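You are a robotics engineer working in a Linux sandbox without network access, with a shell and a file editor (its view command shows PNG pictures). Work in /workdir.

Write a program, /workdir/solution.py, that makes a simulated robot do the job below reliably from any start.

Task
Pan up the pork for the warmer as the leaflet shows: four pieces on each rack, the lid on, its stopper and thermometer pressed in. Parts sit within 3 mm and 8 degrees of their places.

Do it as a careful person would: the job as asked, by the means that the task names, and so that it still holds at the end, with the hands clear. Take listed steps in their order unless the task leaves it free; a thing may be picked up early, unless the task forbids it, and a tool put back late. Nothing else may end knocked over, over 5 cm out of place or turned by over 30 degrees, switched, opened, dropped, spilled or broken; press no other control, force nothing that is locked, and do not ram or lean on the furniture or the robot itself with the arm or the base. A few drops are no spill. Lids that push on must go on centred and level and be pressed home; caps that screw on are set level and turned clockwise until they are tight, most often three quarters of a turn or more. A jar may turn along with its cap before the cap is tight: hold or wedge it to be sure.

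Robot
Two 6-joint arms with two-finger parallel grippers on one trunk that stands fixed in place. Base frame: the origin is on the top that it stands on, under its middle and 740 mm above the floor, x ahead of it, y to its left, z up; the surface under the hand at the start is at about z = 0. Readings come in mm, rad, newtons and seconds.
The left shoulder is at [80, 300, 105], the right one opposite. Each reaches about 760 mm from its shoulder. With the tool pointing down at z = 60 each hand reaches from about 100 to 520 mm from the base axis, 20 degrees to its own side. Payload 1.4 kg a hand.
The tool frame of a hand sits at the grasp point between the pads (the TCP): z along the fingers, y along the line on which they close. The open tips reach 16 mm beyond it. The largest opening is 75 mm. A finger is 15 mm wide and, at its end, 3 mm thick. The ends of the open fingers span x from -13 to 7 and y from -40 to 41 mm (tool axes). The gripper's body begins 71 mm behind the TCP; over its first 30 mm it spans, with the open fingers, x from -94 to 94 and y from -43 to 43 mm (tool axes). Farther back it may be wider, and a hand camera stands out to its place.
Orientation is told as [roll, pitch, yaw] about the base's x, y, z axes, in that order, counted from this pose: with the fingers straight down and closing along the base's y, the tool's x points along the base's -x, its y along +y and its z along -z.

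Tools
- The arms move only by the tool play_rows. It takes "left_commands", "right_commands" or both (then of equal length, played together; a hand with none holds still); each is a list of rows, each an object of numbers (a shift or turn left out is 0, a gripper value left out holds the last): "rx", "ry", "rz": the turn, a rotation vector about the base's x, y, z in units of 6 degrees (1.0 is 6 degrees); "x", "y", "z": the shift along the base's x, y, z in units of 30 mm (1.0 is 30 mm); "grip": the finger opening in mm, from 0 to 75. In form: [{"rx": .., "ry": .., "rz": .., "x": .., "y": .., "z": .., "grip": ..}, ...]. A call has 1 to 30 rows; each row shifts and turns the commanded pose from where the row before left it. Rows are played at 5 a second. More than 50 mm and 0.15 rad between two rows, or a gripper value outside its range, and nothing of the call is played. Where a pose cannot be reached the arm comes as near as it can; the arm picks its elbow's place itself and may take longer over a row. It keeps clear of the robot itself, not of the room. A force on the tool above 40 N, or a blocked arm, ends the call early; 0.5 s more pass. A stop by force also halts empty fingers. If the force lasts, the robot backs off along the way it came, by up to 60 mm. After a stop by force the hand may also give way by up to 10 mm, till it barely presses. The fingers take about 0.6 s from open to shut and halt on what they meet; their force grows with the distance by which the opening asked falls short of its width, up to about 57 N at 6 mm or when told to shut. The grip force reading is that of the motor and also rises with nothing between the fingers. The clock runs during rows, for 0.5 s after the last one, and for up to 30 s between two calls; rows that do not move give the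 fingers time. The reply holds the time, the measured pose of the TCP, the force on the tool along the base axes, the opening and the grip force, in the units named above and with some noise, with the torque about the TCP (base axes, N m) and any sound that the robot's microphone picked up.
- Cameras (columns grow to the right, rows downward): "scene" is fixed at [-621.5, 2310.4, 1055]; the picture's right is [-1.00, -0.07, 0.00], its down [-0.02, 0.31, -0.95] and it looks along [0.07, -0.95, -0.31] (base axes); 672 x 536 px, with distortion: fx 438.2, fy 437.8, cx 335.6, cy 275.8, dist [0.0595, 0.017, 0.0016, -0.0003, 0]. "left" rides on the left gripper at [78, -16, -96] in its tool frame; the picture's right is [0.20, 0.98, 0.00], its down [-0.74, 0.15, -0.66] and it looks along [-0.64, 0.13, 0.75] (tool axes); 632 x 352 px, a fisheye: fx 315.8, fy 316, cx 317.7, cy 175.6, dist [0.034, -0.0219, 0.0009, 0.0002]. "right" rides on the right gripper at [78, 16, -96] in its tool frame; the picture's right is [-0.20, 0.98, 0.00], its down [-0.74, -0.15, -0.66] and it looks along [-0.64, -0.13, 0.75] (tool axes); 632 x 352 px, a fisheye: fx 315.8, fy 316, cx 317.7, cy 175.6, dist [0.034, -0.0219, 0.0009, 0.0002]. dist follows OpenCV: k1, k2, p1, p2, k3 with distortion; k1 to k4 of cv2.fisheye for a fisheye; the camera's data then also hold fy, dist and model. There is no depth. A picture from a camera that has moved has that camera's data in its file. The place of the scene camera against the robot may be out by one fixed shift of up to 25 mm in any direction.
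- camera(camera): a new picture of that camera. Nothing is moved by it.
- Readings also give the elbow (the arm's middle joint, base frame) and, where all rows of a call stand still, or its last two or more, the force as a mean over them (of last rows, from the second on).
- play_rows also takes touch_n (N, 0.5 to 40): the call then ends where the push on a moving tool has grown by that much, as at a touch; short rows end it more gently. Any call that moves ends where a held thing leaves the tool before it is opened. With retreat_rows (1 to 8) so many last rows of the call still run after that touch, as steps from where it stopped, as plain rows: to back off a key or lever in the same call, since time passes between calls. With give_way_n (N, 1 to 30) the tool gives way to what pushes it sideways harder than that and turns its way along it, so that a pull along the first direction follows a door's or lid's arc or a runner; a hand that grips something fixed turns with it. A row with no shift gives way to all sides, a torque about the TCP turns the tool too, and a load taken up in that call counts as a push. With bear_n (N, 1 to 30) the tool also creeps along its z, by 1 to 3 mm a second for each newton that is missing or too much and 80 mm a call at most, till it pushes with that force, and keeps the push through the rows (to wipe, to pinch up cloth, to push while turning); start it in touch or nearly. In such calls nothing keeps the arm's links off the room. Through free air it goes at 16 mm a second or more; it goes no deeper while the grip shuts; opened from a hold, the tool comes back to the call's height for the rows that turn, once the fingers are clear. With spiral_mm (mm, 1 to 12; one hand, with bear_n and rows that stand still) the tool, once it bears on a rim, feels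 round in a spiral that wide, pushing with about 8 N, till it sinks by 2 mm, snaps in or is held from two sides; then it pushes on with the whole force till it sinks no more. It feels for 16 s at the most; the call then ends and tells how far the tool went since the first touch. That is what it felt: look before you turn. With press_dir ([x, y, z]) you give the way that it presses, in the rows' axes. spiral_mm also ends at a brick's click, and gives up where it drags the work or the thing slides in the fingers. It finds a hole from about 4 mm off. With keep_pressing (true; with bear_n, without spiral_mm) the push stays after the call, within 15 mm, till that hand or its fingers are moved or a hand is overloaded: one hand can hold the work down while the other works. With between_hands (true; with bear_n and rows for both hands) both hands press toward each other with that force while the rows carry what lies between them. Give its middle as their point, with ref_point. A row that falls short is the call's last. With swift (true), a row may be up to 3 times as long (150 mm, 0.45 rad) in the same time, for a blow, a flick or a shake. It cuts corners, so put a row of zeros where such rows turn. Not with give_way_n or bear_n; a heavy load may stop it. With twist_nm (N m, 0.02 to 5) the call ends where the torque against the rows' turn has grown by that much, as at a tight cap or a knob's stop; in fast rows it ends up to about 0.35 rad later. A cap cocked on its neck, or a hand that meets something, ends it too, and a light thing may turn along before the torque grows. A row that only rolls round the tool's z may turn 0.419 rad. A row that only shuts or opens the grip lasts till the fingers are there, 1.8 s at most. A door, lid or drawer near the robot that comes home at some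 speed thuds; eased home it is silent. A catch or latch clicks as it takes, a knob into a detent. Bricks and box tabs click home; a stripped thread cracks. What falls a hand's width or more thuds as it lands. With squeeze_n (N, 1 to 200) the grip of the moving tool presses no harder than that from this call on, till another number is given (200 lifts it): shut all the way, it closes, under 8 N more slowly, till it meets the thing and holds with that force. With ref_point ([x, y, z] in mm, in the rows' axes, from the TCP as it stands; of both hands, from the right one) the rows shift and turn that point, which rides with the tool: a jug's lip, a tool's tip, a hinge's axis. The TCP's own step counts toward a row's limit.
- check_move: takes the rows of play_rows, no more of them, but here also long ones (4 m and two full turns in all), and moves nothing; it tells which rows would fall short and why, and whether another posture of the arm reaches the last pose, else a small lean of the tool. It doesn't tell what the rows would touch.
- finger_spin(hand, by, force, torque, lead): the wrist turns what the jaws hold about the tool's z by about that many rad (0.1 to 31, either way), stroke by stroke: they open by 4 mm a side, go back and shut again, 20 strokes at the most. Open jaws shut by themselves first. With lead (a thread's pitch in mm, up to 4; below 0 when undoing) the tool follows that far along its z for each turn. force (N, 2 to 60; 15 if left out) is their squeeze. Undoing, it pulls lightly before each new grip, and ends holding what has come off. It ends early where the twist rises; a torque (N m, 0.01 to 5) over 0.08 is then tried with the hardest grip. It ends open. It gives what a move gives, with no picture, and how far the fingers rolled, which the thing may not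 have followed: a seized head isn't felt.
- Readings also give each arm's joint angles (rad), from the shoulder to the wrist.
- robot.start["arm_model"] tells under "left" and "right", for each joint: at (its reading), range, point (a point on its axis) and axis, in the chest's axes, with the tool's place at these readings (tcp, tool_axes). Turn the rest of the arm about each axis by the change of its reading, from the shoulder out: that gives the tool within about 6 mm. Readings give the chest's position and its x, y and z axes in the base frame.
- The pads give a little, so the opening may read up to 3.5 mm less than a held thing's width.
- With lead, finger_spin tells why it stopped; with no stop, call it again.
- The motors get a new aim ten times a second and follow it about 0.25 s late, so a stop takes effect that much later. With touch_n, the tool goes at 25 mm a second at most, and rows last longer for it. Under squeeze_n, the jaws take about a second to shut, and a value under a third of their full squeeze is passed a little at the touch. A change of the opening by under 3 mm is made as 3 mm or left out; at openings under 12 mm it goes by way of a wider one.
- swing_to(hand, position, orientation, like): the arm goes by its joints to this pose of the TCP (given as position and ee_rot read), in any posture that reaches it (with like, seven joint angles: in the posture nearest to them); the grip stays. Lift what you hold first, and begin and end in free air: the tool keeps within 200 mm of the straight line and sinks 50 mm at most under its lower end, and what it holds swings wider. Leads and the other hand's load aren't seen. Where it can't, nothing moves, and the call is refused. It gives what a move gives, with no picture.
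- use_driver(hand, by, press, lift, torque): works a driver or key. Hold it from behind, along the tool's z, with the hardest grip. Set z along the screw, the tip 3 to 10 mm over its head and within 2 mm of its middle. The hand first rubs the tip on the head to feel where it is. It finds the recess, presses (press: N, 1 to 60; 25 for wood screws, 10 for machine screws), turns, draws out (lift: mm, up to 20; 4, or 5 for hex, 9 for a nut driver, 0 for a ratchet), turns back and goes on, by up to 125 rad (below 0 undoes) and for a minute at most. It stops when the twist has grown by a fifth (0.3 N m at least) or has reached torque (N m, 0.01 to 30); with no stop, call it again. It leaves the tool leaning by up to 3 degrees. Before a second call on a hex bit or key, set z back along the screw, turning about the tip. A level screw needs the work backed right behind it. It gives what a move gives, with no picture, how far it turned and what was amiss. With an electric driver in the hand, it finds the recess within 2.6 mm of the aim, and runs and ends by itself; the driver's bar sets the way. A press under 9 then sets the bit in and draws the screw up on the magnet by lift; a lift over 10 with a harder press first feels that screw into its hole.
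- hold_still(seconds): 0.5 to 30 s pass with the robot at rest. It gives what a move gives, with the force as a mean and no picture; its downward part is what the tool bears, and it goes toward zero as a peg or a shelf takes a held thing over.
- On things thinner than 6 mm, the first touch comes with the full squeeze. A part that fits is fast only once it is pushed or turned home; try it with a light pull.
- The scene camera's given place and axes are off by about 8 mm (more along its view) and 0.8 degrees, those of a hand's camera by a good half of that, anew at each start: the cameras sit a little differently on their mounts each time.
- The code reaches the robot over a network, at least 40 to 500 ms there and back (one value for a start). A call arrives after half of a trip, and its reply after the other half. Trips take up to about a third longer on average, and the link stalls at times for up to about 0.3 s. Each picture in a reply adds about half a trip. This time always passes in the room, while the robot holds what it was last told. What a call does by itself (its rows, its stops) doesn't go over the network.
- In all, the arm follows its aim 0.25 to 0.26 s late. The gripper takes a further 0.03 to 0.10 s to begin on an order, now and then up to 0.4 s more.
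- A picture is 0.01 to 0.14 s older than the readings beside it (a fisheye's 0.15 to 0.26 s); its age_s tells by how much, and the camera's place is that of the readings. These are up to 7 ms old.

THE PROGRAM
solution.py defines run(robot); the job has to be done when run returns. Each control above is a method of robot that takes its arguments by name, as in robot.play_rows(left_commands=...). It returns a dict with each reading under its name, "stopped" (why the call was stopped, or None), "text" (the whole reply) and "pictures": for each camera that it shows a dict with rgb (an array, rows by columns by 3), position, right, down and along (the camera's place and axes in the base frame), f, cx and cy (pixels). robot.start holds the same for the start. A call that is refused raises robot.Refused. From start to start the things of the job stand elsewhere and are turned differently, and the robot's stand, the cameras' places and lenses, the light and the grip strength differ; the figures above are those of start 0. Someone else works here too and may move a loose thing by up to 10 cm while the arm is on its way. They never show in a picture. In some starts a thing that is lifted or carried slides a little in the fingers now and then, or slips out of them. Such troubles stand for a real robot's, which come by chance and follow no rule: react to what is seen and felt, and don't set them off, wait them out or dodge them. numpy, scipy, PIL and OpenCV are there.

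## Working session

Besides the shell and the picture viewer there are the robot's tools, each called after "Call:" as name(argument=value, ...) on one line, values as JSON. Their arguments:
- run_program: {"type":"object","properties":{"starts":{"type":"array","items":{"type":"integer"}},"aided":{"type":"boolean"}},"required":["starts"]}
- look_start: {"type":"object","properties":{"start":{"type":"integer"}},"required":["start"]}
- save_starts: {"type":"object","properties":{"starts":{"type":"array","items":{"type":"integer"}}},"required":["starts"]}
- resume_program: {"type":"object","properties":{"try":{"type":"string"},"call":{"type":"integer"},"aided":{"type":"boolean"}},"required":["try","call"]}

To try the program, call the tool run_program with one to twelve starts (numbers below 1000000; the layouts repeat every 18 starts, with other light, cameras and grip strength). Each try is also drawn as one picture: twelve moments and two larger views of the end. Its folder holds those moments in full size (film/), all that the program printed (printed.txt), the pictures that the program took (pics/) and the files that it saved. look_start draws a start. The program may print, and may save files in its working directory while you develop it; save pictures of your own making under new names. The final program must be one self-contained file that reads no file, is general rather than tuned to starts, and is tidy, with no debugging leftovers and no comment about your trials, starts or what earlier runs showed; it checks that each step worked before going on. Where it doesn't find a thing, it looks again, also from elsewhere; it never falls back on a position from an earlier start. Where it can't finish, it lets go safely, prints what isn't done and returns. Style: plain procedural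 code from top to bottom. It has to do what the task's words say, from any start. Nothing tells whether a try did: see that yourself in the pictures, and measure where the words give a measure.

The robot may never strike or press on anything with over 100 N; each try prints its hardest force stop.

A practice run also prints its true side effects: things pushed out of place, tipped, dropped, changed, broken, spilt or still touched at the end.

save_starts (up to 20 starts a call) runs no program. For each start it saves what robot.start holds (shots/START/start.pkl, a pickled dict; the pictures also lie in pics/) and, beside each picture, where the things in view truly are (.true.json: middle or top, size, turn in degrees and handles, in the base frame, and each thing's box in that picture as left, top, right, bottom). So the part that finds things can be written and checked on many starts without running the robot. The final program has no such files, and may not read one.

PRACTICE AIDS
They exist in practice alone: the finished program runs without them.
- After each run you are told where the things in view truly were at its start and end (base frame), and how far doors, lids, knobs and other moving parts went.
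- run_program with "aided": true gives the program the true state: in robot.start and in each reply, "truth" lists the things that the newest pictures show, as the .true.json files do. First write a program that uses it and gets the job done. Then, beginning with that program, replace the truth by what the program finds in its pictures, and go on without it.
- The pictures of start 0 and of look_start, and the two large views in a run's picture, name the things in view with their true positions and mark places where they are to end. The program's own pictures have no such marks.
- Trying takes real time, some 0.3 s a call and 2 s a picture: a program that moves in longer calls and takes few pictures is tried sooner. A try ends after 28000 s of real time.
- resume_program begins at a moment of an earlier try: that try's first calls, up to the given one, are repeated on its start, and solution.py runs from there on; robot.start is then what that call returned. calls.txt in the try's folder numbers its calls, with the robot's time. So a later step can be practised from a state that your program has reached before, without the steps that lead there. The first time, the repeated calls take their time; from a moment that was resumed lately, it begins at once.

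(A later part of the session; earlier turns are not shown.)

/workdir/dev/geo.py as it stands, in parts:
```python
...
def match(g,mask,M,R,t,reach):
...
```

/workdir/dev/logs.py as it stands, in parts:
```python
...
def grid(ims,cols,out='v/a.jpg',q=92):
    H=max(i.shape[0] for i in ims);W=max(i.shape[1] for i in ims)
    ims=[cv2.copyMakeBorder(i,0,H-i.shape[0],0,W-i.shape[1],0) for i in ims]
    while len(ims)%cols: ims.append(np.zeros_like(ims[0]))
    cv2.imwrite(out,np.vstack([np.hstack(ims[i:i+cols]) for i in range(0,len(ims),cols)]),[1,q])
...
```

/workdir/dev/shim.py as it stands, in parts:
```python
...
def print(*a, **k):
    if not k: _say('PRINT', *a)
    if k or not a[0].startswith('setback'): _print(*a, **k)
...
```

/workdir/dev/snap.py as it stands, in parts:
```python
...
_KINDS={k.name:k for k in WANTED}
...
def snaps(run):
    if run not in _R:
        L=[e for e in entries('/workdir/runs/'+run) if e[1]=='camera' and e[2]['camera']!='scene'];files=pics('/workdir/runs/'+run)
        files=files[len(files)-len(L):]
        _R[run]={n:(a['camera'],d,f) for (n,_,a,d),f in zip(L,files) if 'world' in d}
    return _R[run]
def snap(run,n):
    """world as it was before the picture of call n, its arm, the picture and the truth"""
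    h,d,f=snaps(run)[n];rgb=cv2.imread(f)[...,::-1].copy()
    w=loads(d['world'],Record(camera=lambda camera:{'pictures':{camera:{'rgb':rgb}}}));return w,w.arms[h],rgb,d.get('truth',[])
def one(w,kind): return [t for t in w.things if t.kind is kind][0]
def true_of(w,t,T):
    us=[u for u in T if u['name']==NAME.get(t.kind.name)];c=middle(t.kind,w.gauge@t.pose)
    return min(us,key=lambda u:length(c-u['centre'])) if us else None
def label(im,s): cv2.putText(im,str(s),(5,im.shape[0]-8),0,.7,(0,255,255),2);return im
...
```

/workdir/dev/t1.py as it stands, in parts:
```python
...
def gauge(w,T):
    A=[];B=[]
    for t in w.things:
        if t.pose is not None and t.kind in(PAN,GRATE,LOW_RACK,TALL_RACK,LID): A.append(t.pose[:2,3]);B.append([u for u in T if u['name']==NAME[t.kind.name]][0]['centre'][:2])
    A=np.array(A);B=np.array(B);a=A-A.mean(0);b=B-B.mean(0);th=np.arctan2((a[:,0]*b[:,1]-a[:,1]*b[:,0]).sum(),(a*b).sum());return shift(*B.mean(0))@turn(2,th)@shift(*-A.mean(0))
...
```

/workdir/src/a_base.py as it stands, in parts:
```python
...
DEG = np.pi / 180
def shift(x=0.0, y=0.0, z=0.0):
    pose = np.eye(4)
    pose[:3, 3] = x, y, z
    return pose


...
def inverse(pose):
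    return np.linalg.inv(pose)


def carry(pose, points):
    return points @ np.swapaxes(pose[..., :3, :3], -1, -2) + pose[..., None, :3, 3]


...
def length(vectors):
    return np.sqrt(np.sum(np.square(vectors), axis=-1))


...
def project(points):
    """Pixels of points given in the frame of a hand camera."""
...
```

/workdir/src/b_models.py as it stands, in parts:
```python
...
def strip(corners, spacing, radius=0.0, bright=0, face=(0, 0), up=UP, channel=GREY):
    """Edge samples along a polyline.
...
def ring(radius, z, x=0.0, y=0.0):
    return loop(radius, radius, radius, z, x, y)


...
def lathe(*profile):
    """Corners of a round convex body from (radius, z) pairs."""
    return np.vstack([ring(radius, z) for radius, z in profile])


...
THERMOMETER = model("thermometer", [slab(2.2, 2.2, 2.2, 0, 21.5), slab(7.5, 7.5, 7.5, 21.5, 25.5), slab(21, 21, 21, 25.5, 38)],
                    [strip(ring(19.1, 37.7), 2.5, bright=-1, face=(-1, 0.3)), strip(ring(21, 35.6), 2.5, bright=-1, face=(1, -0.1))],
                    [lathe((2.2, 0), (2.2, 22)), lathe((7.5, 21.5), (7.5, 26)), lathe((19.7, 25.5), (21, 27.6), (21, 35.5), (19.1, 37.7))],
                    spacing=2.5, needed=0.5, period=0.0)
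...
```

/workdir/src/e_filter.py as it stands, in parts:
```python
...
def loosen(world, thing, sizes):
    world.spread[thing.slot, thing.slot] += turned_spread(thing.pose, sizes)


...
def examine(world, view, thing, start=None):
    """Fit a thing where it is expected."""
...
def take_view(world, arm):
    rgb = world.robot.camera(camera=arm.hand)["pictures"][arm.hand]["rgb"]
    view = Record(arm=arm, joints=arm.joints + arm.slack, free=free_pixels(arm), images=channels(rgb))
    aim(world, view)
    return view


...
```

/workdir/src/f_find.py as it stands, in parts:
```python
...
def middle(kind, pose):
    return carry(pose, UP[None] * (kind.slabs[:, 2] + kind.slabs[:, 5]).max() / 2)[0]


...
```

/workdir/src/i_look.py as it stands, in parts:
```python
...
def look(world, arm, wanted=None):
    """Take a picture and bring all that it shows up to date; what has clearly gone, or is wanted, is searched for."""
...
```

```bash
cd /workdir; cat src/k_handle.py src/l_job.py dev/shim.py
```

```text
# ------------------------------------------------------------------ taking and setting down

SET_DOWN = np.array([2.5, 2.5, 2.0, 1.5 * DEG, 1.5 * DEG, 3 * DEG])


def goal_of(thing, place):
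    """Of the poses that are right at a place, the one that heads most nearly as the thing does."""
    goals = pose_of(place) @ symmetries(thing.kind)
    return goals[np.argmax(goals[:, :3, 0] @ thing.pose[:3, 0])]


def misfit(thing):
    """How far a thing is from its place: sideways, in height and in angle."""
    step = difference(thing.pose, goal_of(thing, thing.place))
    return np.array([length(step[:2]), abs(step[2]), length(step[3:5] if thing.kind.period == 0 else step[3:])])


def grasp(world, plan):
    """Close the fingers on a thing and take up its weight; false if it was not where the plan had it."""
    arm, thing, planned = plan.arm, plan.thing, plan.thing.pose
    kind = thing.kind
    make_room(world, arm)
    travel(world, arm, joints_for(arm, planned @ plan.grasp @ BACKED_OFF), plan.opening)
    loosen(world, thing, WANDER * 2)
    look(world, arm, thing)
    if not thing.seen:
        raise Setback(f"the {kind.name} is not seen before the hand")
    change = difference(thing.pose @ plan.grasp, planned @ plan.grasp)
    if not thing.checked or length(change[:3]) > 9 or length(change[3:]) > 10 * DEG:
        return False
    slide(world, arm, thing.pose @ plan.grasp @ shift(0, 0, -30))
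    slide(world, arm, thing.pose @ plan.grasp, 8, touch_n=20)
    if is_exact(kind):
        look(world, arm)
    if not thing.checked or not settle(world, arm, thing.pose @ plan.grasp, 1.0):
        raise Setback(f"the fingers did not get round the {kind.name}")
    grip(world, arm, 0, kind.squeeze)
    if not -5 < arm.opening - kind.width < 6:
        raise Setback(f"the fingers closed to {arm.opening:.0f} mm on the {kind.name}")
    miss = difference(inverse(tool_pose(arm)) @ thing.pose @ plan.grasp, np.eye(4))
    thing.grip = thing.first_grip = nudge(np.eye(4), miss * [1, 0, 1, 0, 1, 0]) @ inverse(plan.grasp)
    move(world, thing, tool_pose(arm) @ thing.grip)
    if kind is PORK and not note_mottle(world, arm, thing):
        raise Setback("the pork is not seen between the fingers")
    arm.held, thing.place = thing, None
    change_push(world, arm, weight(arm), 0)
    return True


def bring(world, arm, place, opening):
    """Carry the held thing to above a place, and on if the place is seen to have moved."""
    thing = arm.held
    for _ in range(3):
        expected = pose_of(place)
        way = access(world, arm, thing, expected, Record(poses=inverse(thing.grip)[None], opening=opening), place.rise)
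        if np.isinf(way.costs[0]):
            raise Setback(f"the {thing.kind.name} can't be set down as it is held")
        travel(world, arm, joints_for(arm, shift(*way.lifts[0]) @ expected @ way.turns[0] @ inverse(thing.grip)))
        look(world, arm, place.parent if place.parent and place.parent.kind in (PAN, LID) else None)
        if length(pose_of(place)[:3, 3] - expected[:3, 3]) < 10:
            return settle(world, arm, shift(*way.lifts[0]) @ goal_of(thing, place) @ inverse(thing.grip), 2.5)
    raise Setback(f"the place of the {thing.kind.name} keeps moving")


def lower(world, arm, place):
    """Lower the held thing onto a place, or press it in."""
    thing, kind = arm.held, arm.held.kind

    def tool_at(height):
        return shift(z=height) @ goal_of(thing, place) @ inverse(thing.grip)

    slide(world, arm, tool_at(kind.engages), 10, touch_n=20)
    look(world, arm)
    if not settle(world, arm, tool_at(kind.engages)):
        raise Setback(f"the {kind.name} meets something above its place")
    slide(world, arm, tool_at(1), 5)
    if not (kind.press and place.parent):
        settle(world, arm, tool_at(1))
    elif thing.pose[2, 3] - pose_of(place)[2, 3] > 14:
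        raise Setback(f"the {kind.name} missed its hole")
    elif not press(world, arm, kind.press):
        raise Setback(f"the {kind.name} did not snap in")


def back_off(world, arm):
    """Draw the hand back from its work, as far as the arm can."""
    tool = tool_pose(arm)
    with suppress(Setback):
        slide(world, arm, tool @ shift(0, 0, -25), 10)
        slide(world, arm, tool @ BACKED_OFF)


def release(world, arm, place, opening):
    """Give off the weight of the held thing at a place, let go, draw back and look at it."""
    change_push(world, arm, 0, weight(arm))
    thing, arm.held = arm.held, None
    forget(world, thing, shift(*thing.pose[:2, 3], pose_of(place)[2, 3]) @ turn(2, heading(thing.pose)), SET_DOWN)
    thing.place = place if place.parent else None
    grip(world, arm, opening)
    back_off(world, arm)
    look(world, arm, thing)


def still_holds(world, arm):
    note(world, world.robot.hold_still(seconds=0.5))
    return arm.held and -5 < arm.opening - arm.held.kind.width < 6


def set_down(world, plan, close_by):
    """Put the held thing at its place or, if that fails, at some free spot."""
    arm, thing = plan.arm, plan.thing
    for place in chain([plan.place] * 3, islice(free_spots(world, thing), 30)):
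        before = tool_pose(arm)
        try:
            if not close_by:
                bring(world, arm, place, plan.opening)
            lower(world, arm, place)
        except Setback as setback:
            print("setback:", setback)
            close_by = False
            if not still_holds(world, arm):
                raise
            if length((tool_pose(arm) - before)[:3, 3]) > 3:
                arm.failures.append(tool_pose(arm))
                with suppress(Setback):
                    slide(world, arm, shift(z=30) @ tool_pose(arm))
        else:
            return release(world, arm, place, plan.opening)
    raise Setback(f"no spot for the {thing.kind.name}")


def carry_out(world, plan):
    """Take a thing to a place; one that is nearly there is only lifted a little."""
    arm, thing = plan.arm, plan.thing
    close_by = thing.place is plan.place and np.all(misfit(thing) < (10, 8, 12 * DEG))
    if grasp(world, plan):
        thing.corrections += close_by
        if not close_by:
            slide(world, arm, shift(*plan.lift) @ tool_pose(arm), 12)
        set_down(world, plan, close_by)
        if not thing.seen:
            inspect(world, thing)


def touch_down(world, arm):
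    """Lower the hand until what it holds rests on something."""
    with suppress(Setback):
        while settle(world, arm, shift(z=-12) @ tool_pose(arm), 4):
            pass


def recover(world, plan):
    """Let go after a setback, draw the hand back and find the thing again."""
    arm, thing = plan.arm, plan.thing
    arm.failures.append(tool_pose(arm))
    if arm.held:
        if still_holds(world, arm):
            touch_down(world, arm)
        arm.held = None
        forget(world, thing, shift(*thing.pose[:2, 3]) @ turn(2, heading(thing.pose)), NEAR)
    if thing.pose is not None:
        with suppress(Setback):
            grip(world, arm, plan.opening)
        if distance_to(obstacles(world), tool_pose(arm)[None, :3, 3], 30)[0] < 30:
            back_off(world, arm)
        loosen(world, thing, SET_DOWN)
        inspect(world, thing)


# ------------------------------------------------------------------ the job

LID_SEAT = 55.0
SLOTS = (-104.7, -40.0, 40.0, 104.7)
GOOD_ENOUGH = np.array([2.0, 3.0, 5 * DEG])


def steps_of_the_leaflet(world):
    """The places to fill, step by step."""
    pan, low_rack, tall_rack, lid = (next(thing for thing in world.things if thing.kind is kind)
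                                     for kind in (PAN, LOW_RACK, TALL_RACK, LID))

    def place(kind, parent, offset, rise):
        return Record(kind=kind, parent=parent, offset=offset, rise=rise)

    def slots(rack, deck, rise):
        return [place(PORK, rack, shift(x, 0, deck + 1.2) @ turn(2, np.pi / 2), rise) for x in SLOTS]

    return [[place(LOW_RACK, pan, shift(z=PAN_FLOOR), 78)], slots(low_rack, LOW_DECK, 65),
            [place(TALL_RACK, pan, shift(z=PAN_FLOOR), 78)], slots(tall_rack, TALL_DECK, 52),
            [place(LID, pan, shift(z=LID_SEAT), 50)],
            [place(STOPPER, lid, shift(-GROMMET_X, 0, GROMMET_Z - 7.9), 30)],
            [place(THERMOMETER, lid, shift(GROMMET_X, 0, GROMMET_Z - 21.5), 40)]]


def is_off(thing):
    """Whether a placed thing should be moved again; what has snapped in is not pulled out."""
    limits = GOOD_ENOUGH * (3 if thing.corrections > 2 else 1)
    return thing.checked and not thing.kind.press and np.any(misfit(thing) > limits)


def fill(world, places):
    """Put a thing at each place, inspect them all and correct those that are off."""
    kind, parent = places[0].kind, places[0].parent
    for _ in range(12 + 8 * len(places)):
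        placed = [thing for thing in world.things if thing.place in places]
        loose = [thing for thing in world.things if thing.kind is kind and not thing.place and thing.pose is not None]
        empty = [place for place in places if place not in [thing.place for thing in placed]]
        off, unchecked = [thing for thing in placed if is_off(thing)], [thing for thing in placed if not thing.checked]
        plan = None
        try:
            if parent.pose is None or (empty and not loose):
                find_missing(world, tour(world, 0.1))
            elif off or empty:
                things, targets = (off[:1], [off[0].place]) if off else (loose, empty)
                plan = choose_transfer(world, [thing for thing in things if thing.checked] or things, targets)
                if plan.thing.checked:
                    carry_out(world, plan)
                else:
                    inspect(world, plan.thing)
            elif unchecked:
                inspect(world, unchecked[0])
            else:
                return True
        except Setback as setback:
            print("setback:", setback)
            if plan:
                with suppress(Setback):
                    recover(world, plan)
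    return False


def assemble(world):
    """Follow the leaflet; gives the steps that are not done."""
    steps = steps_of_the_leaflet(world)
    for number, places in enumerate(steps):
        if not fill(world, places):
            return steps[number:]
        if places[0].kind in (TALL_RACK, LID):
            for thing in world.things:
                thing.covered = thing.place is not None and thing.place not in places
    lid_place = steps[-1][0].parent.place
    steps[-1][0].parent.checked = False
    return [] if fill(world, [lid_place]) else [[lid_place]]


def run(robot):
    world = new_world(robot)
    survey(world)
    for places in assemble(world):
        print(f"not done: {places[0].kind.name} on the {places[0].parent.kind.name}")
    for arm in world.arms.values():
        with suppress(Setback):
            make_room(world, arm)


# ---- development shim
import pickle as _pk, time as _tm, io as _io, os as _os, traceback as _tb
_RESUME = None
_MODE = None
_CAP = 1500
_KINDS = {k.name: k for k in WANTED}
_NAME = {'pan': 'small roaster pan', 'low rack': 'low pan rack', 'tall rack': 'tall pan rack', 'lid': 'domed pan lid', 'grate': 'cooling grate', 'pork': 'pork piece', 'stopper': 'vent stopper', 'thermometer': 'pan thermometer', 'leaflet': 'leaflet'}
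class _P(_pk.Pickler):
    def persistent_id(s, o):
        if o is Record: return 'Record'
        if isinstance(o, _Proxy): return 'robot'
        if isinstance(o, Record) and hasattr(o, 'slabs'): return o.name
def _dumps(w):
    b = _io.BytesIO(); _P(b).dump(w); return b.getvalue()
def _loads(b, robot=None):
    u = _pk.Unpickler(_io.BytesIO(b)); u.persistent_load = lambda k: Record if k == 'Record' else robot if k == 'robot' else _KINDS[k]; return u.load()
_D = Record(world=None, robot=None, out=None, clock=0)
def _say(*a):
    if _D.out: print(f'[{_D.robot.n} {_D.clock:.0f}s]', *a, file=_D.out, flush=True)
class _Proxy:
    def __init__(s, robot):
        s._r = robot; s.start = robot.start; s.Refused = robot.Refused; s.n = 0; s.truth = []; s.all = []
        s.f = open('log.pkl', 'wb'); s._put('start', {}, robot.start)
    def _put(s, name, args, r):
        d = {k: v for k, v in r.items() if k != 'pictures'}
        d['pictures'] = {h: {k: v for k, v in p.items() if k != 'rgb'} for h, p in r.get('pictures', {}).items()}
        if name == 'camera' and _D.world is not None and hasattr(_D.world, 'table'): d['world'] = _dumps(_D.world)
        if name == 'camera': s.truth = r.get('truth', []); s.all = s.truth + s.all
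        _D.clock = r.get('clock', _D.clock); s.last = d
        _pk.dump((s.n, name, args, d), s.f); s.f.flush()
    def __getattr__(s, name):
        def call(**k):
            s.n += 1
            if _D.clock > _CAP: _say('CAP'); _print('dev cap'); raise SystemExit
            try: r = getattr(s._r, name)(**k)
            except s.Refused as e:
                _say('REFUSED', name, e); raise
            s._put(name, k, r)
            if r.get('stopped') or 'out of reach' in r.get('text', '') or 'heard' in r.get('text', ''): _say('  TEXT', r.get('stopped'), '|', [l for l in r['text'].split('\n') if not l.startswith(('left_', 'right_', 'chest', 'clock', 'left joints', 'right joints', 'stopped'))], [r[h + '_wrist_force'] for h in SIDE if h + '_commands' in k])
            return r
        return call
def _true(w, t, pool=None):
    c = middle(t.kind, w.gauge @ t.pose)
    us = [u for u in (pool or _D.robot.truth) if u['name'] == _NAME.get(t.kind.name)]
    return min(us, key=lambda u: length(c - u['centre'])) if us else None
def _err(w, t, pool=None):
    u = _true(w, t, pool)
    if u is None: return 'no truth'
    p = w.gauge @ t.pose; e = middle(t.kind, p) - u['centre']; dy = ((heading(p) / DEG - u['yaw'] + 90) % 180 - 90) * (t.kind.period > 0)
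    return f"err {(turn(2, -heading(p))[:3, :3] @ e).round(1)} yaw {dy:.1f} tilt {np.arccos(min(p[2, 2], 1)) / DEG:.0f}/{u['tilt']}"
def _true_misfit(w, t):
    u, v = _true(w, t), _true(w, t.place.parent, _D.robot.all)
    if u is None or v is None: return ''
    y = heading(w.gauge @ t.place.parent.pose); y += ((v['yaw'] * DEG - y + np.pi / 2) % np.pi - np.pi / 2) * (abs((v['yaw'] * DEG - y + np.pi / 2) % np.pi - np.pi / 2) > .7 * DEG)
    rel = turn(2, -y)[:3, :3] @ (np.array(u['centre']) - v['centre'])
    return f"TRUE off {(rel[:2] - t.place.offset[:2, 3]).round(1)} z {u['foot_top_z']} yaw {(u['yaw'] - (y + heading(t.place.offset)) / DEG + 90) % 180 - 90:.0f} tilt {u['tilt']}"
def _wrap(name):
    def deco(f):
        g = globals()[name]; globals()[name] = lambda *a, **k: f(g, *a, **k)
    return deco
@_wrap('new_world')
def _(g, robot):
    _D.world = g(robot); _D.world.gauge = np.eye(4)
    if _RESUME:
        f = open(_RESUME[0] + '/log.pkl', 'rb')
        while True:
            n, name, a, d = _pk.load(f)
            if n > _RESUME[1]: break
            if 'world' in d: b = d['world']
            if n == _RESUME[1]: break
        _D.world = _loads(b, robot)
        if 'left_position' in robot.start: note(_D.world, robot.start)
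    return _D.world
@_wrap('steps_of_the_leaflet')
def _(g, w):
    new = g(w)
    if hasattr(w, 'steps'):
        for a, b in zip(sum(w.steps, []), sum(new, [])): vars(a).update(vars(b))
    else: w.steps = new
    return w.steps
@_wrap('survey')
def _(g, w):
    if _RESUME: return
    g(w); A, B = [], []
    for t in w.things:
        if t.pose is not None and t.kind in (PAN, GRATE, LOW_RACK, TALL_RACK, LID) and _true(w, t, _D.robot.all): A.append(t.pose[:2, 3]); B.append(_true(w, t, _D.robot.all)['centre'][:2])
    if len(A) > 2:
        A = np.array(A); B = np.array(B); a = A - A.mean(0); b = B - B.mean(0)
        w.gauge = shift(*B.mean(0)) @ turn(2, np.arctan2((a[:, 0] * b[:, 1] - a[:, 1] * b[:, 0]).sum(), (a * b).sum())) @ shift(*-A.mean(0))
    _say('SURVEY cpu %.0f' % _tm.process_time(), [t.kind.name for t in missing(w)])
    for t in w.things:
        if t.pose is not None: _say('   ', t.kind.name, t.pose[:3, 3].round(), round(heading(t.pose) / DEG), _err(w, t, _D.robot.all))
@_wrap('choose_transfer')
def _(g, w, things, places):
    p = g(w, things, places); T = p.thing.pose @ p.grasp
    _say('PLAN', p.arm.hand, p.thing.kind.name, w.things.index(p.thing), p.thing.pose[:3, 3].round(), '->', pose_of(p.place)[:3, 3].round(), '' if p.place.parent else 'RELAY', 'cost %.1f lean %.0f tilt %.0f' % (p.cost, np.arccos(-T[2, 2]) / DEG, np.arcsin(T[2, 1]) / DEG), 'cpu %.0f' % _tm.process_time())
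    return p
_fits = []
@_wrap('examine')
def _(g, w, v, t, *a):
    f = g(w, v, t, *a); _fits.append((t, f)); return f
@_wrap('refit_grip')
def _(g, w, v, t):
    before = t.grip; r = g(w, v, t); d = difference(t.grip, before); _say('  held', r, d[:3].round(1), (d[3:] / DEG).round(1), _err(w, t)); return r
@_wrap('track_grip')
def _(g, v, t):
    r = g(v, t); d = difference(t.grip @ inverse(t.first_grip), np.eye(4)); _say('  track', r, '%.2f' % t.match, d[[0, 2]].round(1), round(d[4] / DEG), _err(_D.world, t)); return r
@_wrap('note_mottle')
def _(g, w, arm, t):
    r = g(w, arm, t); _say('  mottle', r, len(t.marks), _err(w, t)); return r
@_wrap('press')
def _(g, w, arm, *a):
    t = arm.held; p = t.pose; n = _D.robot.n; r = g(w, arm, *a); _say('PRESS', r, 'calls', _D.robot.n - n, 'from z %.1f' % p[2, 3], 'moved', (t.pose - p)[:3, 3].round(1)); return r
@_wrap('change_push')
def _(g, w, arm, *a):
    p = tool_pose(arm); g(w, arm, *a); _say('  push', np.round(a, 1), (tool_pose(arm) - p)[:3, 3].round(1))
@_wrap('follow')
def _(g, w, v, t):
    b = t.pose; r = g(w, v, t); _say('  FOLLOW', t.kind.name, w.things.index(t), r, (t.pose - b)[:3, 3].round(1), _err(w, t)); return r
@_wrap('look')
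def _(g, w, arm, wanted=None):
    _fits.clear(); v = g(w, arm, wanted)
    _say('  look', ' '.join(f"{t.kind.name[:3]}{'' if f.good else '!'}:{f.share:.1f}/{f.score:.2f}/{f.surprise:.0f}" for t, f in _fits if f.share > .15), '|', wanted and f'{wanted.kind.name} {wanted.seen} {_err(w, wanted)}')
    return v
@_wrap('settle')
def _(g, w, arm, tool, *a):
    e0 = difference(tool_pose(arm), tool); n = _D.robot.n; r = g(w, arm, tool, *a); e = difference(tool_pose(arm), tool)
    _say('  settle', _D.robot.n - n, '' if r else 'BLOCKED', e0[:3].round(1), e[:3].round(1), '%.1f deg' % (length(e[3:]) / DEG), _D.robot.last.get(arm.hand + '_wrist_force')); return r
@_wrap('grip')
def _(g, w, arm, *a):
    g(w, arm, *a); _say('  grip', a, arm.opening, _D.robot.last[arm.hand + '_grip_force'])
@_wrap('release')
def _(g, w, arm, *a):
    t = arm.held; g(w, arm, *a)
    if t.place: _say('PLACED', t.kind.name, (misfit(t) / [1, 1, DEG]).round(1), _true_misfit(w, t))
@_wrap('inspect')
def _(g, w, t):
    b = _err(w, t, _D.robot.all[:0]); g(w, t)
    if t.pose is not None: _say('INSPECT', t.kind.name, w.things.index(t), b, '=>', _err(w, t), *(((misfit(t) / [1, 1, DEG]).round(1), _true_misfit(w, t)) if t.place else ()))
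@_wrap('measure_pork')
def _(g, w, v, t):
    r = g(w, v, t); _say('  MEASURE', r, (inverse(t.pose) @ v.camera)[:3, 3].round()); return r
@_wrap('assemble')
def _(g, w):
    if _MODE == 'lid':
        for places in steps_of_the_leaflet(w)[4:]:
            if not fill(w, places): break
        return []
    return g(w)
@_wrap('recover')
def _(g, *a):
    _say('RECOVER', _tb.format_exc().strip().split('\n')[-1]); return g(*a)
@_wrap('seek')
def _(g, w, t):
    _say('SEEK', t.kind.name, _err(w, t)); g(w, t)
@_wrap('best_twin')
def _(g, v, k, p, h):
    r = g(v, k, p, h)
    if _D.world and hasattr(_D.world, 'table') and not np.allclose(r[0], np.eye(4)): _say('  TWIN', k.name, r[0][:2, 3], round(r[1].score, 2))
    return r
_print = print
def print(*a, **k):
    if not k: _say('PRINT', *a)
    if k or not a[0].startswith('setback'): _print(*a, **k)
_run = run
def run(robot):
    np.set_printoptions(precision=2, suppress=True, linewidth=200)
    t = _tm.time(); _D.robot = _Proxy(robot); _D.out = open('dev.txt', 'w')
    try: _run(_D.robot)
    except SystemExit: pass
    except BaseException: _say(_tb.format_exc()); raise
    _say('END real %.0f s, cpu %.0f s' % (_tm.time() - t, _tm.process_time()))
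```

```bash
cd /workdir; cat dev/snap.py dev/v.py dev/r.py dev/ed.py; for r in runs/010_start*; do echo $r; grep -c "the!" $r/dev.txt; done; grep -n "the!" runs/010_start0/dev.txt | head -12
```

```text
from lib import *
import io
_KINDS={k.name:k for k in WANTED}
NAME={'pan':'small roaster pan','low rack':'low pan rack','tall rack':'tall pan rack','lid':'domed pan lid','grate':'cooling grate','pork':'pork piece','stopper':'vent stopper','thermometer':'pan thermometer','leaflet':'leaflet'}
def loads(b,robot=None):
    u=pickle.Unpickler(io.BytesIO(b));u.persistent_load=lambda k:Record if k=='Record' else robot if k=='robot' else _KINDS[k];return u.load()
_R={}
def snaps(run):
    if run not in _R:
        L=[e for e in entries('/workdir/runs/'+run) if e[1]=='camera' and e[2]['camera']!='scene'];files=pics('/workdir/runs/'+run)
        files=files[len(files)-len(L):]
        _R[run]={n:(a['camera'],d,f) for (n,_,a,d),f in zip(L,files) if 'world' in d}
    return _R[run]
def snap(run,n):
    """world as it was before the picture of call n, its arm, the picture and the truth"""
    h,d,f=snaps(run)[n];rgb=cv2.imread(f)[...,::-1].copy()
    w=loads(d['world'],Record(camera=lambda camera:{'pictures':{camera:{'rgb':rgb}}}));return w,w.arms[h],rgb,d.get('truth',[])
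def one(w,kind): return [t for t in w.things if t.kind is kind][0]
def true_of(w,t,T):
    us=[u for u in T if u['name']==NAME.get(t.kind.name)];c=middle(t.kind,w.gauge@t.pose)
    return min(us,key=lambda u:length(c-u['centre'])) if us else None
def label(im,s): cv2.putText(im,str(s),(5,im.shape[0]-8),0,.7,(0,255,255),2);return im
if __name__=='__main__':
    import sys
    kinds=[_KINDS[k.replace('_',' ')] for k in sys.argv[1].split(',')];ims=[]
    for a in sys.argv[2:]:
        if 'start' in a: run=a;continue
        w,arm,rgb,T=snap(run,int(a));v=look(w,arm);aim(w,v);sets=[]
        for t in w.things:
            if t.kind in kinds and t.pose is not None:
                f=fit(v,t.kind,t.pose,np.diag([.3,.3,.3,.002,.002,.002])**2,blinds(w,t))
                if hasattr(f,'edges'): sets.append((f.edges,f.found))
        ims.append(label(show(rgb,sets,v.camera,1.5),a))
    grid(ims,2)
import sys; sys.path.insert(0,'dev')
from snap import *
ims=[];sc=1
for a in sys.argv[1:]:
    if 'start' in a: run=a;continue
    if a[0]=='x': sc=float(a[1:]);continue
    im=cv2.imread(snaps(run)[int(a)][2]);im=cv2.resize((255*(im/255)**.65).astype(np.uint8),None,fx=sc,fy=sc,interpolation=cv2.INTER_CUBIC);ims.append(label(im,run[-2:]+':'+a))
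grid(ims,int(1900//ims[0].shape[1]))
import sys; sys.path.insert(0,'dev')
from logs import *
L=entries('runs/'+sys.argv[1]); a,b=int(sys.argv[2]),int(sys.argv[3])
for n,name,args,d in L:
    if a<=n<=b:
        h='left' if 'left_commands' in args or args.get('camera')=='left' else 'right'
        rows=args.get(h+'_commands',[])
        tot=np.sum([[r.get(k,0) for k in 'xyz'] for r in rows],0)*30 if rows else ''
        print(n,name,h,len(rows),tot,{k:v for k,v in args.items() if 'commands' not in k},d.get(h+'_position',''),d.get(h+'_wrist_force',''),d.get(h+'_grip_width',''),d.get(h+'_grip_force',''), d.get(h+'_joint angles','') if len(sys.argv)>4 else '')
        t=[l for l in d.get('text','').split('\n') if not l.startswith(('left_','right_','chest','clock','left joints','right joints')) and l.strip()]
        if t and name!='camera': print('    ',t)
def sub(f,*pairs):
    f=f if '/' in f else '/workdir/src/'+f
    s=open(f).read()
    for a,b in pairs:
        assert s.count(a)==1,(f,a,s.count(a))
        s=s.replace(a,b)
    open(f,'w').write(s)
def between(f,a,b,new):
    f=f if '/' in f else '/workdir/src/'+f
    s=open(f).read();i=s.index(a);j=s.index(b,i) if b else len(s)
    open(f,'w').write(s[:i]+new+s[j:])
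runs/010_start0
14
runs/010_start1
41
runs/010_start10
13
runs/010_start13
23
runs/010_start15
4
runs/010_start16
11
runs/010_start3
1
runs/010_start4
13
runs/010_start5
19
runs/010_start7
0
69:[119 288s]   look the!:1.0/0.42/1 hol:0.9/0.53/4 | thermometer False err [1.1 1.1 0.5] yaw 0.0 tilt 2/0
75:[123 300s]   look the!:1.0/0.26/0 hol:0.9/0.57/3 | thermometer False err [1.7 0.9 0.3] yaw 0.0 tilt 2/0
78:[125 303s]   look the!:0.8/0.45/2 hol:0.9/0.68/1 | thermometer False err [1.7 0.9 0.3] yaw 0.0 tilt 2/0
83:[129 318s]   look the!:1.0/0.21/4 hol:0.9/0.53/3 | thermometer False err [1.7 0.9 0.3] yaw 0.0 tilt 2/0
86:[131 321s]   look gra:0.2/0.84/1 the!:0.8/0.40/3 hol:0.9/0.74/4 | thermometer False err [1.7 1.  0.4] yaw 0.0 tilt 2/0
91:[135 333s]   look the!:1.0/0.22/3 hol:0.9/0.54/3 | thermometer False err [1.4 1.6 0.4] yaw 0.0 tilt 2/0
94:[137 336s]   look the!:0.8/0.37/2 hol:0.9/0.69/2 | thermometer False err [1.4 1.6 0.4] yaw 0.0 tilt 2/0
99:[141 348s]   look the!:1.0/0.17/9 hol:0.9/0.51/8 | thermometer False err [1.4 1.6 0.4] yaw 0.0 tilt 2/0
102:[143 351s]   look gra:0.2/0.83/1 the!:1.0/0.49/2 hol:0.9/0.49/4 | thermometer False err [1.4 1.7 0.4] yaw 0.0 tilt 2/0
104:[145 355s]   look gra:0.3/0.86/1 the!:0.8/0.43/1 hol:0.9/0.74/1 | thermometer False err [1.4 1.7 0.4] yaw 0.0 tilt 2/0
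109:[149 368s]   look gra:0.2/0.84/6 the!:1.0/0.33/1 hol:0.7/0.54/3 | thermometer False err [1.6 0.9 0.7] yaw 0.0 tilt 2/0
112:[151 371s]   look gra:0.2/0.78/3 the!:0.8/0.37/2 hol:0.9/0.71/3 | thermometer False err [1.6 0.9 0.7] yaw 0.0 tilt 2/0
```

```bash
cd /workdir; cat dev/lib.py; cat > dev/th1.py <<'E'
import sys; sys.path.insert(0,'dev')
from snap import *
import re,glob
ims=[]
kind=_KINDS[sys.argv[1]] if 0 else THERMOMETER
for run in ['010_start0','010_start1','010_start10','010_start13','010_start16','010_start4','010_start5','010_start15']:
    ns=[int(m.group(1)) for l in open(f'runs/{run}/dev.txt') for m in [re.match(r'\[(\d+) .*look.*the!:(0.[89]|1.0)',l)] if m]
    for n in ns[1:4]:
        if n not in snaps(run): continue
        w,arm,rgb,T=snap(run,n);v=take_view(w,arm);t=one(w,kind)
        if t.pose is None: continue
        f=examine(w,v,t)
        c=project(carry(inverse(v.camera),middle(kind,t.pose)[None]))[0].astype(int)
        R=50;s=3
        pad=cv2.copyMakeBorder(rgb,R,R,R,R,0)[c[1]:c[1]+2*R,c[0]:c[0]+2*R]
        im=cv2.resize(pad[...,::-1],None,fx=s,fy=s,interpolation=cv2.INTER_CUBIC).copy()
        if hasattr(f,'edges'):
            for p,g in zip(project(carry(inverse(v.camera),f.edges[:,:3])),f.found):
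                q=((p-c+R+.5)*s).astype(int);cv2.circle(im,tuple(q.tolist()),1,(0,255,0) if g>.3 else (0,0,255),-1)
        ims.append(label(im,f'{run[9:]}:{n} {f.score:.2f}'))
grid(ims,6)
E
OMP_NUM_THREADS=1 python3 dev/th1.py
```

```text
import glob as _g
for _f in sorted(_g.glob('/workdir/src/[a-y]_*.py')): exec(compile(open(_f).read(),_f,'exec'))
from logs import *
def show(rgb,sets,camera,sc=2,gamma=.6):
    im=cv2.resize((255*(rgb[...,::-1]/255)**gamma).astype(np.uint8),None,fx=sc,fy=sc,interpolation=cv2.INTER_CUBIC)
    for P,good in sets:
        for u,g in zip(project(carry(inverse(camera),P[:,:3])),np.broadcast_to(good,len(P))):
            cv2.circle(im,tuple(np.round(((u+.5)*sc-.5)*8).astype(int).tolist()),8,(0,255,0) if g>.4 else (255,0,255),-1,cv2.LINE_AA,3)
    return im
def grey(rgb): return cv2.GaussianBlur(np.log(rgb.astype(np.float32).mean(2)+12),(0,0),.7)
def bundle(items,build,G,sig,iters=(2.,1.5,1.,.8,.7),prior=None,verbose=True):
    """items: records with view,pose,spread,key; refine shape parameters G with a free pose per item"""
    keys=[k for k in G if sig.get(k,sig.get('*'))];G=dict(G);G0=dict(G);S=np.array([sig.get(k,sig.get('*')) for k in keys])
    for it in items: it.pose0=it.pose.copy()
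    for width in iters:
        H=np.diag(1/S**2.);g=-np.array([G[k]-G0[k] for k in keys])/S**2.;back=[];sc=[];cache={}
        for it in items:
            if it.key not in cache:
                E0=build(G,it.key);D=[]
                for k in keys:
                    E=build({**G,k:G[k]+1e-3},it.key);D.append((E[:,:3]-E0[:,:3])/1e-3 if len(E)==len(E0) else E0[:,:3]*0)
                cache[it.key]=E0,np.array(D)
            E0,D=cache[it.key];E=edges_of(Record(edges=E0,bodies=[]),it.pose,it.view.camera);seen=in_sight(it.view,E,getattr(it,'screens',()))
            if seen.sum()<12: continue
            st,J=profiles(it.view,E[seen],it.pose[:3,3],np.ceil(3*width));off,wt=peaks(st)
            b=wt*np.exp(-.5*(off/width)**2);tot=b.sum(1);tr=tot/(tot+.15);y=(b*off).sum(1)/(tot+1e-9);it.edges=E[seen];it.found=b.max(1);it.seen=seen;sc.append(it.found.mean())
            K=np.einsum('kni,ni->nk',D[:,seen]@it.pose[:3,:3].T,J[:,:3]);F=np.linalg.inv(it.spread)
            A=np.linalg.inv(F+J.T@(J*tr[:,None]));B=J.T@(K*tr[:,None]);a=J.T@(tr*y)-F@difference(it.pose,it.pose0)
            H+=K.T@(K*tr[:,None])-B.T@A@B;g+=K.T@(tr*y)-B.T@A@a;back.append((it,A,B,a))
        d=np.linalg.solve(H,g)*1.3
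        for k,v in zip(keys,d): G[k]+=v
        for it,A,B,a in back: it.pose=nudge(it.pose,A@(a*1.3-B@d))
        if verbose: print(width,np.mean(sc).round(3),end='; ')
    print({k:round(float(G[k]),2) for k in G});return G
```

View /workdir/v/a.jpg

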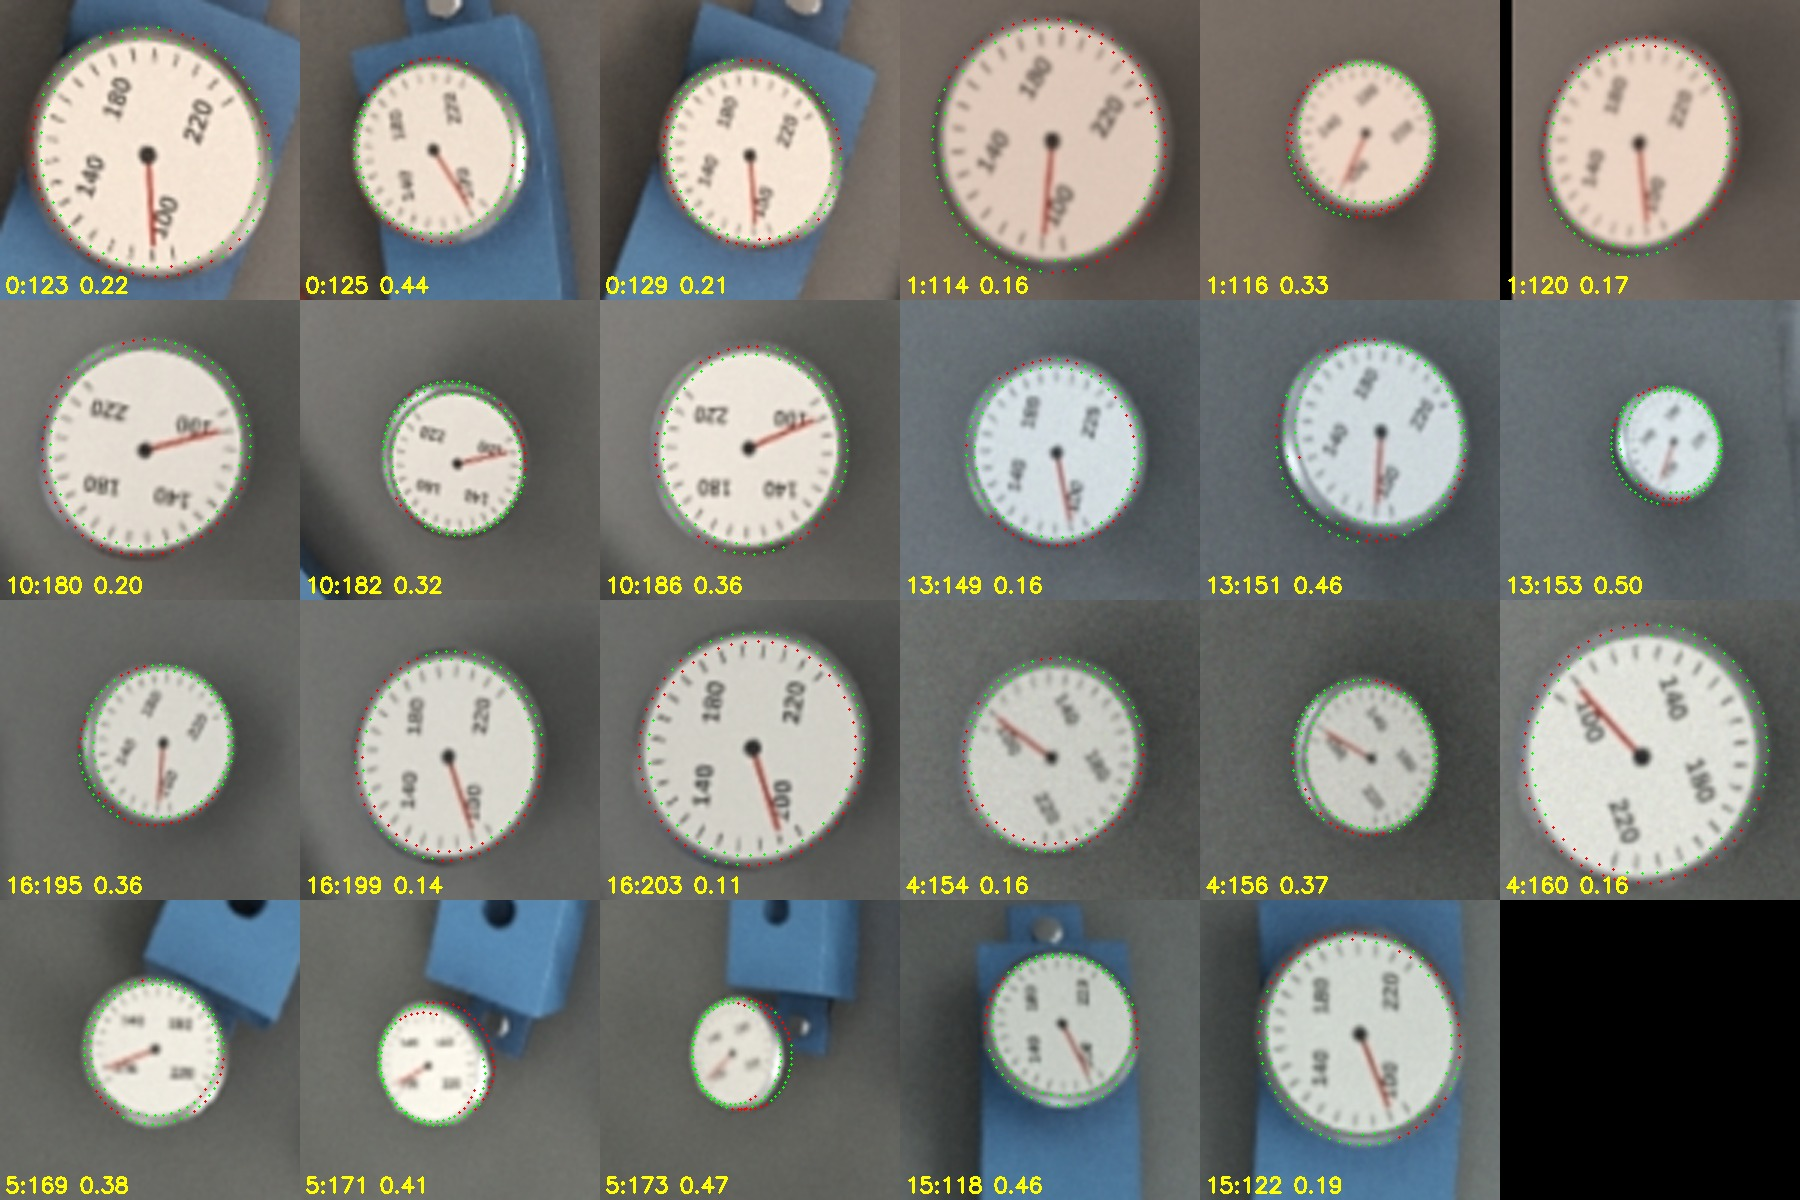

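```bash
cd /workdir; cat > dev/th2.py <<'E'
import sys; sys.path.insert(0,'dev')
from snap import *
import re,glob,os
K=THERMOMETER
stem=[lathe((2.2, 0), (2.2, 22)), lathe((7.5, 21.5), (7.5, 26))];head=[lathe((19.7, 25.5), (21, 27.6), (21, 35.5), (19.1, 37.7))]
V={'A':(K.edges,K.bodies,2.5),
 'B':(np.vstack([strip(ring(19.1,37.7),1.5,bright=-1,face=(0,1))]),stem+head,6),
 'C':(np.vstack([strip(ring(19.1,37.7),1.5,bright=-1,face=(-1,1.2)),strip(ring(21, 35.6), 1.5, bright=-1, face=(1, -0.85))]),stem+head,6),
 'D':(np.vstack([strip(ring(19.1,37.7),1.5,bright=-1,face=(-.4,1)),strip(ring(1.7,38.2),1.5,bright=1,face=(0,1))]),stem+head,6),
 'E':(np.vstack([strip(ring(19.1,37.7),1.5,bright=-1,face=(-.4,1))]),stem+head,4),
 }
res={k:[] for k in V}
for run in sorted(os.path.basename(r) for r in glob.glob('runs/010_*')+glob.glob('runs/009_*')):
    ns=[int(m.group(1)) for l in open(f'runs/{run}/dev.txt') for m in [re.match(r'\[(\d+) .*look.*the!?:(0.[6789]|1.0)',l)] if m]
    for n in ns[::max(len(ns)//10,1)]:
        if n not in snaps(run): continue
        w,arm,rgb,T=snap(run,n);v=take_view(w,arm);t=one(w,K)
        if t.pose is None or t.place: continue
        u=true_of(w,t,T)
        if u is None or u['tilt']>5 or length(middle(K,w.gauge@t.pose)-u['centre'])>6: continue
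        loosen(w,t,np.array([1.5,1.5,.3,0,0,0]))
        ray=v.camera[:3,3]-t.pose[:3,3]
        for k,(e,b,s) in V.items():
            K.edges,K.bodies,K.spacing=e,b,s
            f=examine(w,v,t);p=t.pose;t.pose=shift(0,50,0)@p;g=examine(w,v,t);t.pose=p
            res[k].append([np.arccos(ray[2]/length(ray))/DEG,length(ray),f.score,f.surprise,g.score,*(middle(K,w.gauge@f.pose)-u['centre'])])
for k,r in res.items():
    r=np.array(r);print(k,len(r))
    for a,b in ((0,15),(15,35),(35,55),(55,90)):
        s=r[(r[:,0]>=a)&(r[:,0]<b)];print('  ',a,len(s),'score',np.percentile(s[:,2],[0,10,50]).round(2),'surp',np.percentile(s[:,3],[50,90]).round(1),'false',np.percentile(s[:,4],[90,100]).round(2),'err',s[:,5:].mean(0).round(1),s[:,5:].std(0).round(1))
E
OMP_NUM_THREADS=1 python3 dev/th2.py
```

```text
A 205
   0 44 score [-0.09  0.14  0.3 ] surp [2.3 7.2] false [0.02 0.05] err [ 1.  -0.2 -2.1] [1.5 1.6 3.2]
   15 46 score [0.29 0.36 0.52] surp [1.2 3.3] false [0.04 0.08] err [ 1.7 -0.3 -1.9] [1.7 2.6 3.4]
   35 35 score [0.5  0.55 0.65] surp [1.  2.1] false [0.07 0.14] err [ 2.6  0.1 -1.2] [1.4 2.  1.4]
   55 80 score [0.26 0.59 0.69] surp [1.4 3.1] false [0.14 0.46] err [ 3.6 -1.1  0.4] [2.9 2.6 1.6]
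B 205
   0 44 score [0.53 0.62 0.66] surp [1.2 2.7] false [0.04 0.06] err [ 0.9 -0.2 -1.5] [1.4 1.6 1.6]
   15 46 score [0.44 0.51 0.69] surp [2.9 8.7] false [0.05 0.09] err [0.2 0.5 2.6] [2.5 2.8 4.6]
   35 35 score [0.51 0.59 0.64] surp [6.7 9.8] false [0.08 0.35] err [-2.2 -0.3  3.3] [2.1 1.9 2.4]
   55 80 score [0.   0.61 0.73] surp [3.9 7.1] false [0.24 0.59] err [ 1.8 -1.5  0.7] [3.2 2.3 1.5]
C 205
   0 44 score [0.53 0.62 0.66] surp [1.2 2.7] false [0.04 0.06] err [ 0.9 -0.2 -1.5] [1.4 1.6 1.6]
   15 46 score [0.44 0.51 0.69] surp [2.9 8.7] false [0.05 0.09] err [0.2 0.5 2.6] [2.5 2.8 4.6]
   35 35 score [0.4  0.53 0.64] surp [3.8 8.9] false [0.07 0.35] err [-1.  -0.2  2.4] [2.8 1.6 2.8]
   55 80 score [0.19 0.64 0.77] surp [1.4 4.3] false [0.2  0.49] err [ 3.6 -1.5  0.6] [3.  3.  1.7]
D 205
   0 44 score [0.52 0.61 0.65] surp [1.2 2.8] false [0.04 0.06] err [ 0.9 -0.2 -1.5] [1.4 1.6 1.6]
   15 46 score [0.46 0.51 0.69] surp [2.2 8.2] false [0.05 0.07] err [0.4 0.5 2.1] [2.4 2.7 4.7]
   35 35 score [0.51 0.56 0.63] surp [6.4 9.6] false [0.07 0.35] err [-2.1 -0.4  3.2] [2.3 1.7 2.6]
   55 80 score [0.11 0.6  0.7 ] surp [2.8 5.8] false [0.21 0.47] err [ 1.5 -1.1  1. ] [2.7 2.  1.6]
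E 205
   0 44 score [0.5  0.54 0.56] surp [1.2 2.9] false [0.03 0.08] err [ 0.9 -0.2 -1.3] [1.4 1.6 1.6]
   15 46 score [0.41 0.47 0.66] surp [2.3 7.3] false [0.04 0.08] err [0.6 0.3 1.4] [2.2 2.3 4.1]
   35 35 score [0.5  0.54 0.61] surp [6.5 9.6] false [0.07 0.27] err [-1.7 -0.2  2.7] [2.2 1.7 2.5]
   55 80 score [0.16 0.61 0.72] surp [2.8 6.1] false [0.22 0.56] err [ 1.9 -1.2  0.8] [3.  2.  1.6]
```

```bash
cd /workdir; python3 - <<'E'
s=open('dev/th2.py').read()
i=s.index("V={");j=s.index("res={")
s=s[:i]+'''def mk(k,k2,sp,d=1.5): return (np.vstack([strip(ring(19.1,37.7),d,bright=-1,face=(-1,k)),strip(ring(21, 35.6), 2.5, bright=-1, face=(1, -k2))]),stem+head,sp)
V={'F':mk(.3,.1,6),'G':mk(.3,.3,6),'H':mk(.45,.45,6),'I':mk(.3,.5,5,1.2),'J':mk(.2,.5,5,1.2)}
'''+s[j:]
open('dev/th2.py','w').write(s)
E
OMP_NUM_THREADS=1 python3 dev/th2.py
```

```text
F 205
   0 44 score [0.53 0.62 0.66] surp [1.2 2.7] false [0.04 0.06] err [ 0.9 -0.1 -1.4] [1.4 1.6 1.5]
   15 46 score [0.49 0.56 0.69] surp [0.9 2.5] false [0.06 0.09] err [ 1.2 -0.   0.1] [1.8 2.1 2.6]
   35 35 score [0.63 0.67 0.74] surp [0.8 2.1] false [0.08 0.21] err [ 1.8 -0.  -0.3] [1.4 1.8 1.4]
   55 80 score [0.2  0.66 0.76] surp [1.5 3.7] false [0.2  0.51] err [ 3.9 -1.5  0.4] [3.  2.7 1.6]
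G 205
   0 44 score [0.53 0.62 0.66] surp [1.2 2.7] false [0.04 0.06] err [ 0.9 -0.2 -1.5] [1.4 1.6 1.6]
   15 46 score [0.49 0.62 0.73] surp [1. 3.] false [0.05 0.09] err [ 1.  -0.2  0.3] [1.9 1.8 3.1]
   35 35 score [0.67 0.69 0.77] surp [0.8 2.1] false [0.08 0.22] err [ 1.5  0.  -0.1] [1.3 1.7 1.5]
   55 80 score [0.2  0.66 0.77] surp [1.4 3.7] false [0.2  0.51] err [ 3.7 -1.4  0.5] [2.9 2.5 1.6]
H 205
   0 44 score [0.53 0.62 0.66] surp [1.2 2.7] false [0.04 0.06] err [ 0.9 -0.2 -1.5] [1.4 1.6 1.6]
   15 46 score [0.56 0.63 0.72] surp [1.3 3.5] false [0.05 0.09] err [ 0.9 -0.3  0.5] [2.  1.9 3.7]
   35 35 score [0.68 0.7  0.77] surp [0.8 2.1] false [0.09 0.22] err [1.3 0.1 0.1] [1.6 1.7 1.6]
   55 80 score [0.2  0.66 0.77] surp [1.4 3.8] false [0.2  0.51] err [ 3.6 -1.4  0.5] [2.8 2.6 1.6]
I 205
   0 44 score [0.54 0.63 0.67] surp [1.3 2.9] false [0.05 0.09] err [ 0.9 -0.2 -1.5] [1.4 1.6 1.6]
   15 46 score [0.52 0.64 0.75] surp [1.4 3.7] false [0.06 0.09] err [ 0.9 -0.4  0.5] [1.9 1.8 3.7]
   35 35 score [0.68 0.73 0.81] surp [0.8 1.9] false [0.1  0.27] err [1.3 0.  0.1] [1.4 1.6 1.5]
   55 80 score [0.19 0.68 0.79] surp [1.3 3.7] false [0.23 0.53] err [ 3.4 -1.4  0.6] [2.9 2.6 1.6]
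J 205
   0 44 score [0.54 0.63 0.67] surp [1.3 2.9] false [0.05 0.09] err [ 0.9 -0.2 -1.5] [1.4 1.6 1.6]
   15 46 score [0.54 0.65 0.74] surp [1.1 2.7] false [0.06 0.09] err [ 1.  -0.3  0.2] [1.7 1.8 2.9]
   35 35 score [0.68 0.73 0.8 ] surp [0.8 1.8] false [0.09 0.11] err [1.3 0.  0.1] [1.4 1.6 1.5]
   55 80 score [0.19 0.68 0.79] surp [1.3 3.7] false [0.23 0.54] err [ 3.4 -1.4  0.6] [2.9 2.6 1.6]
```

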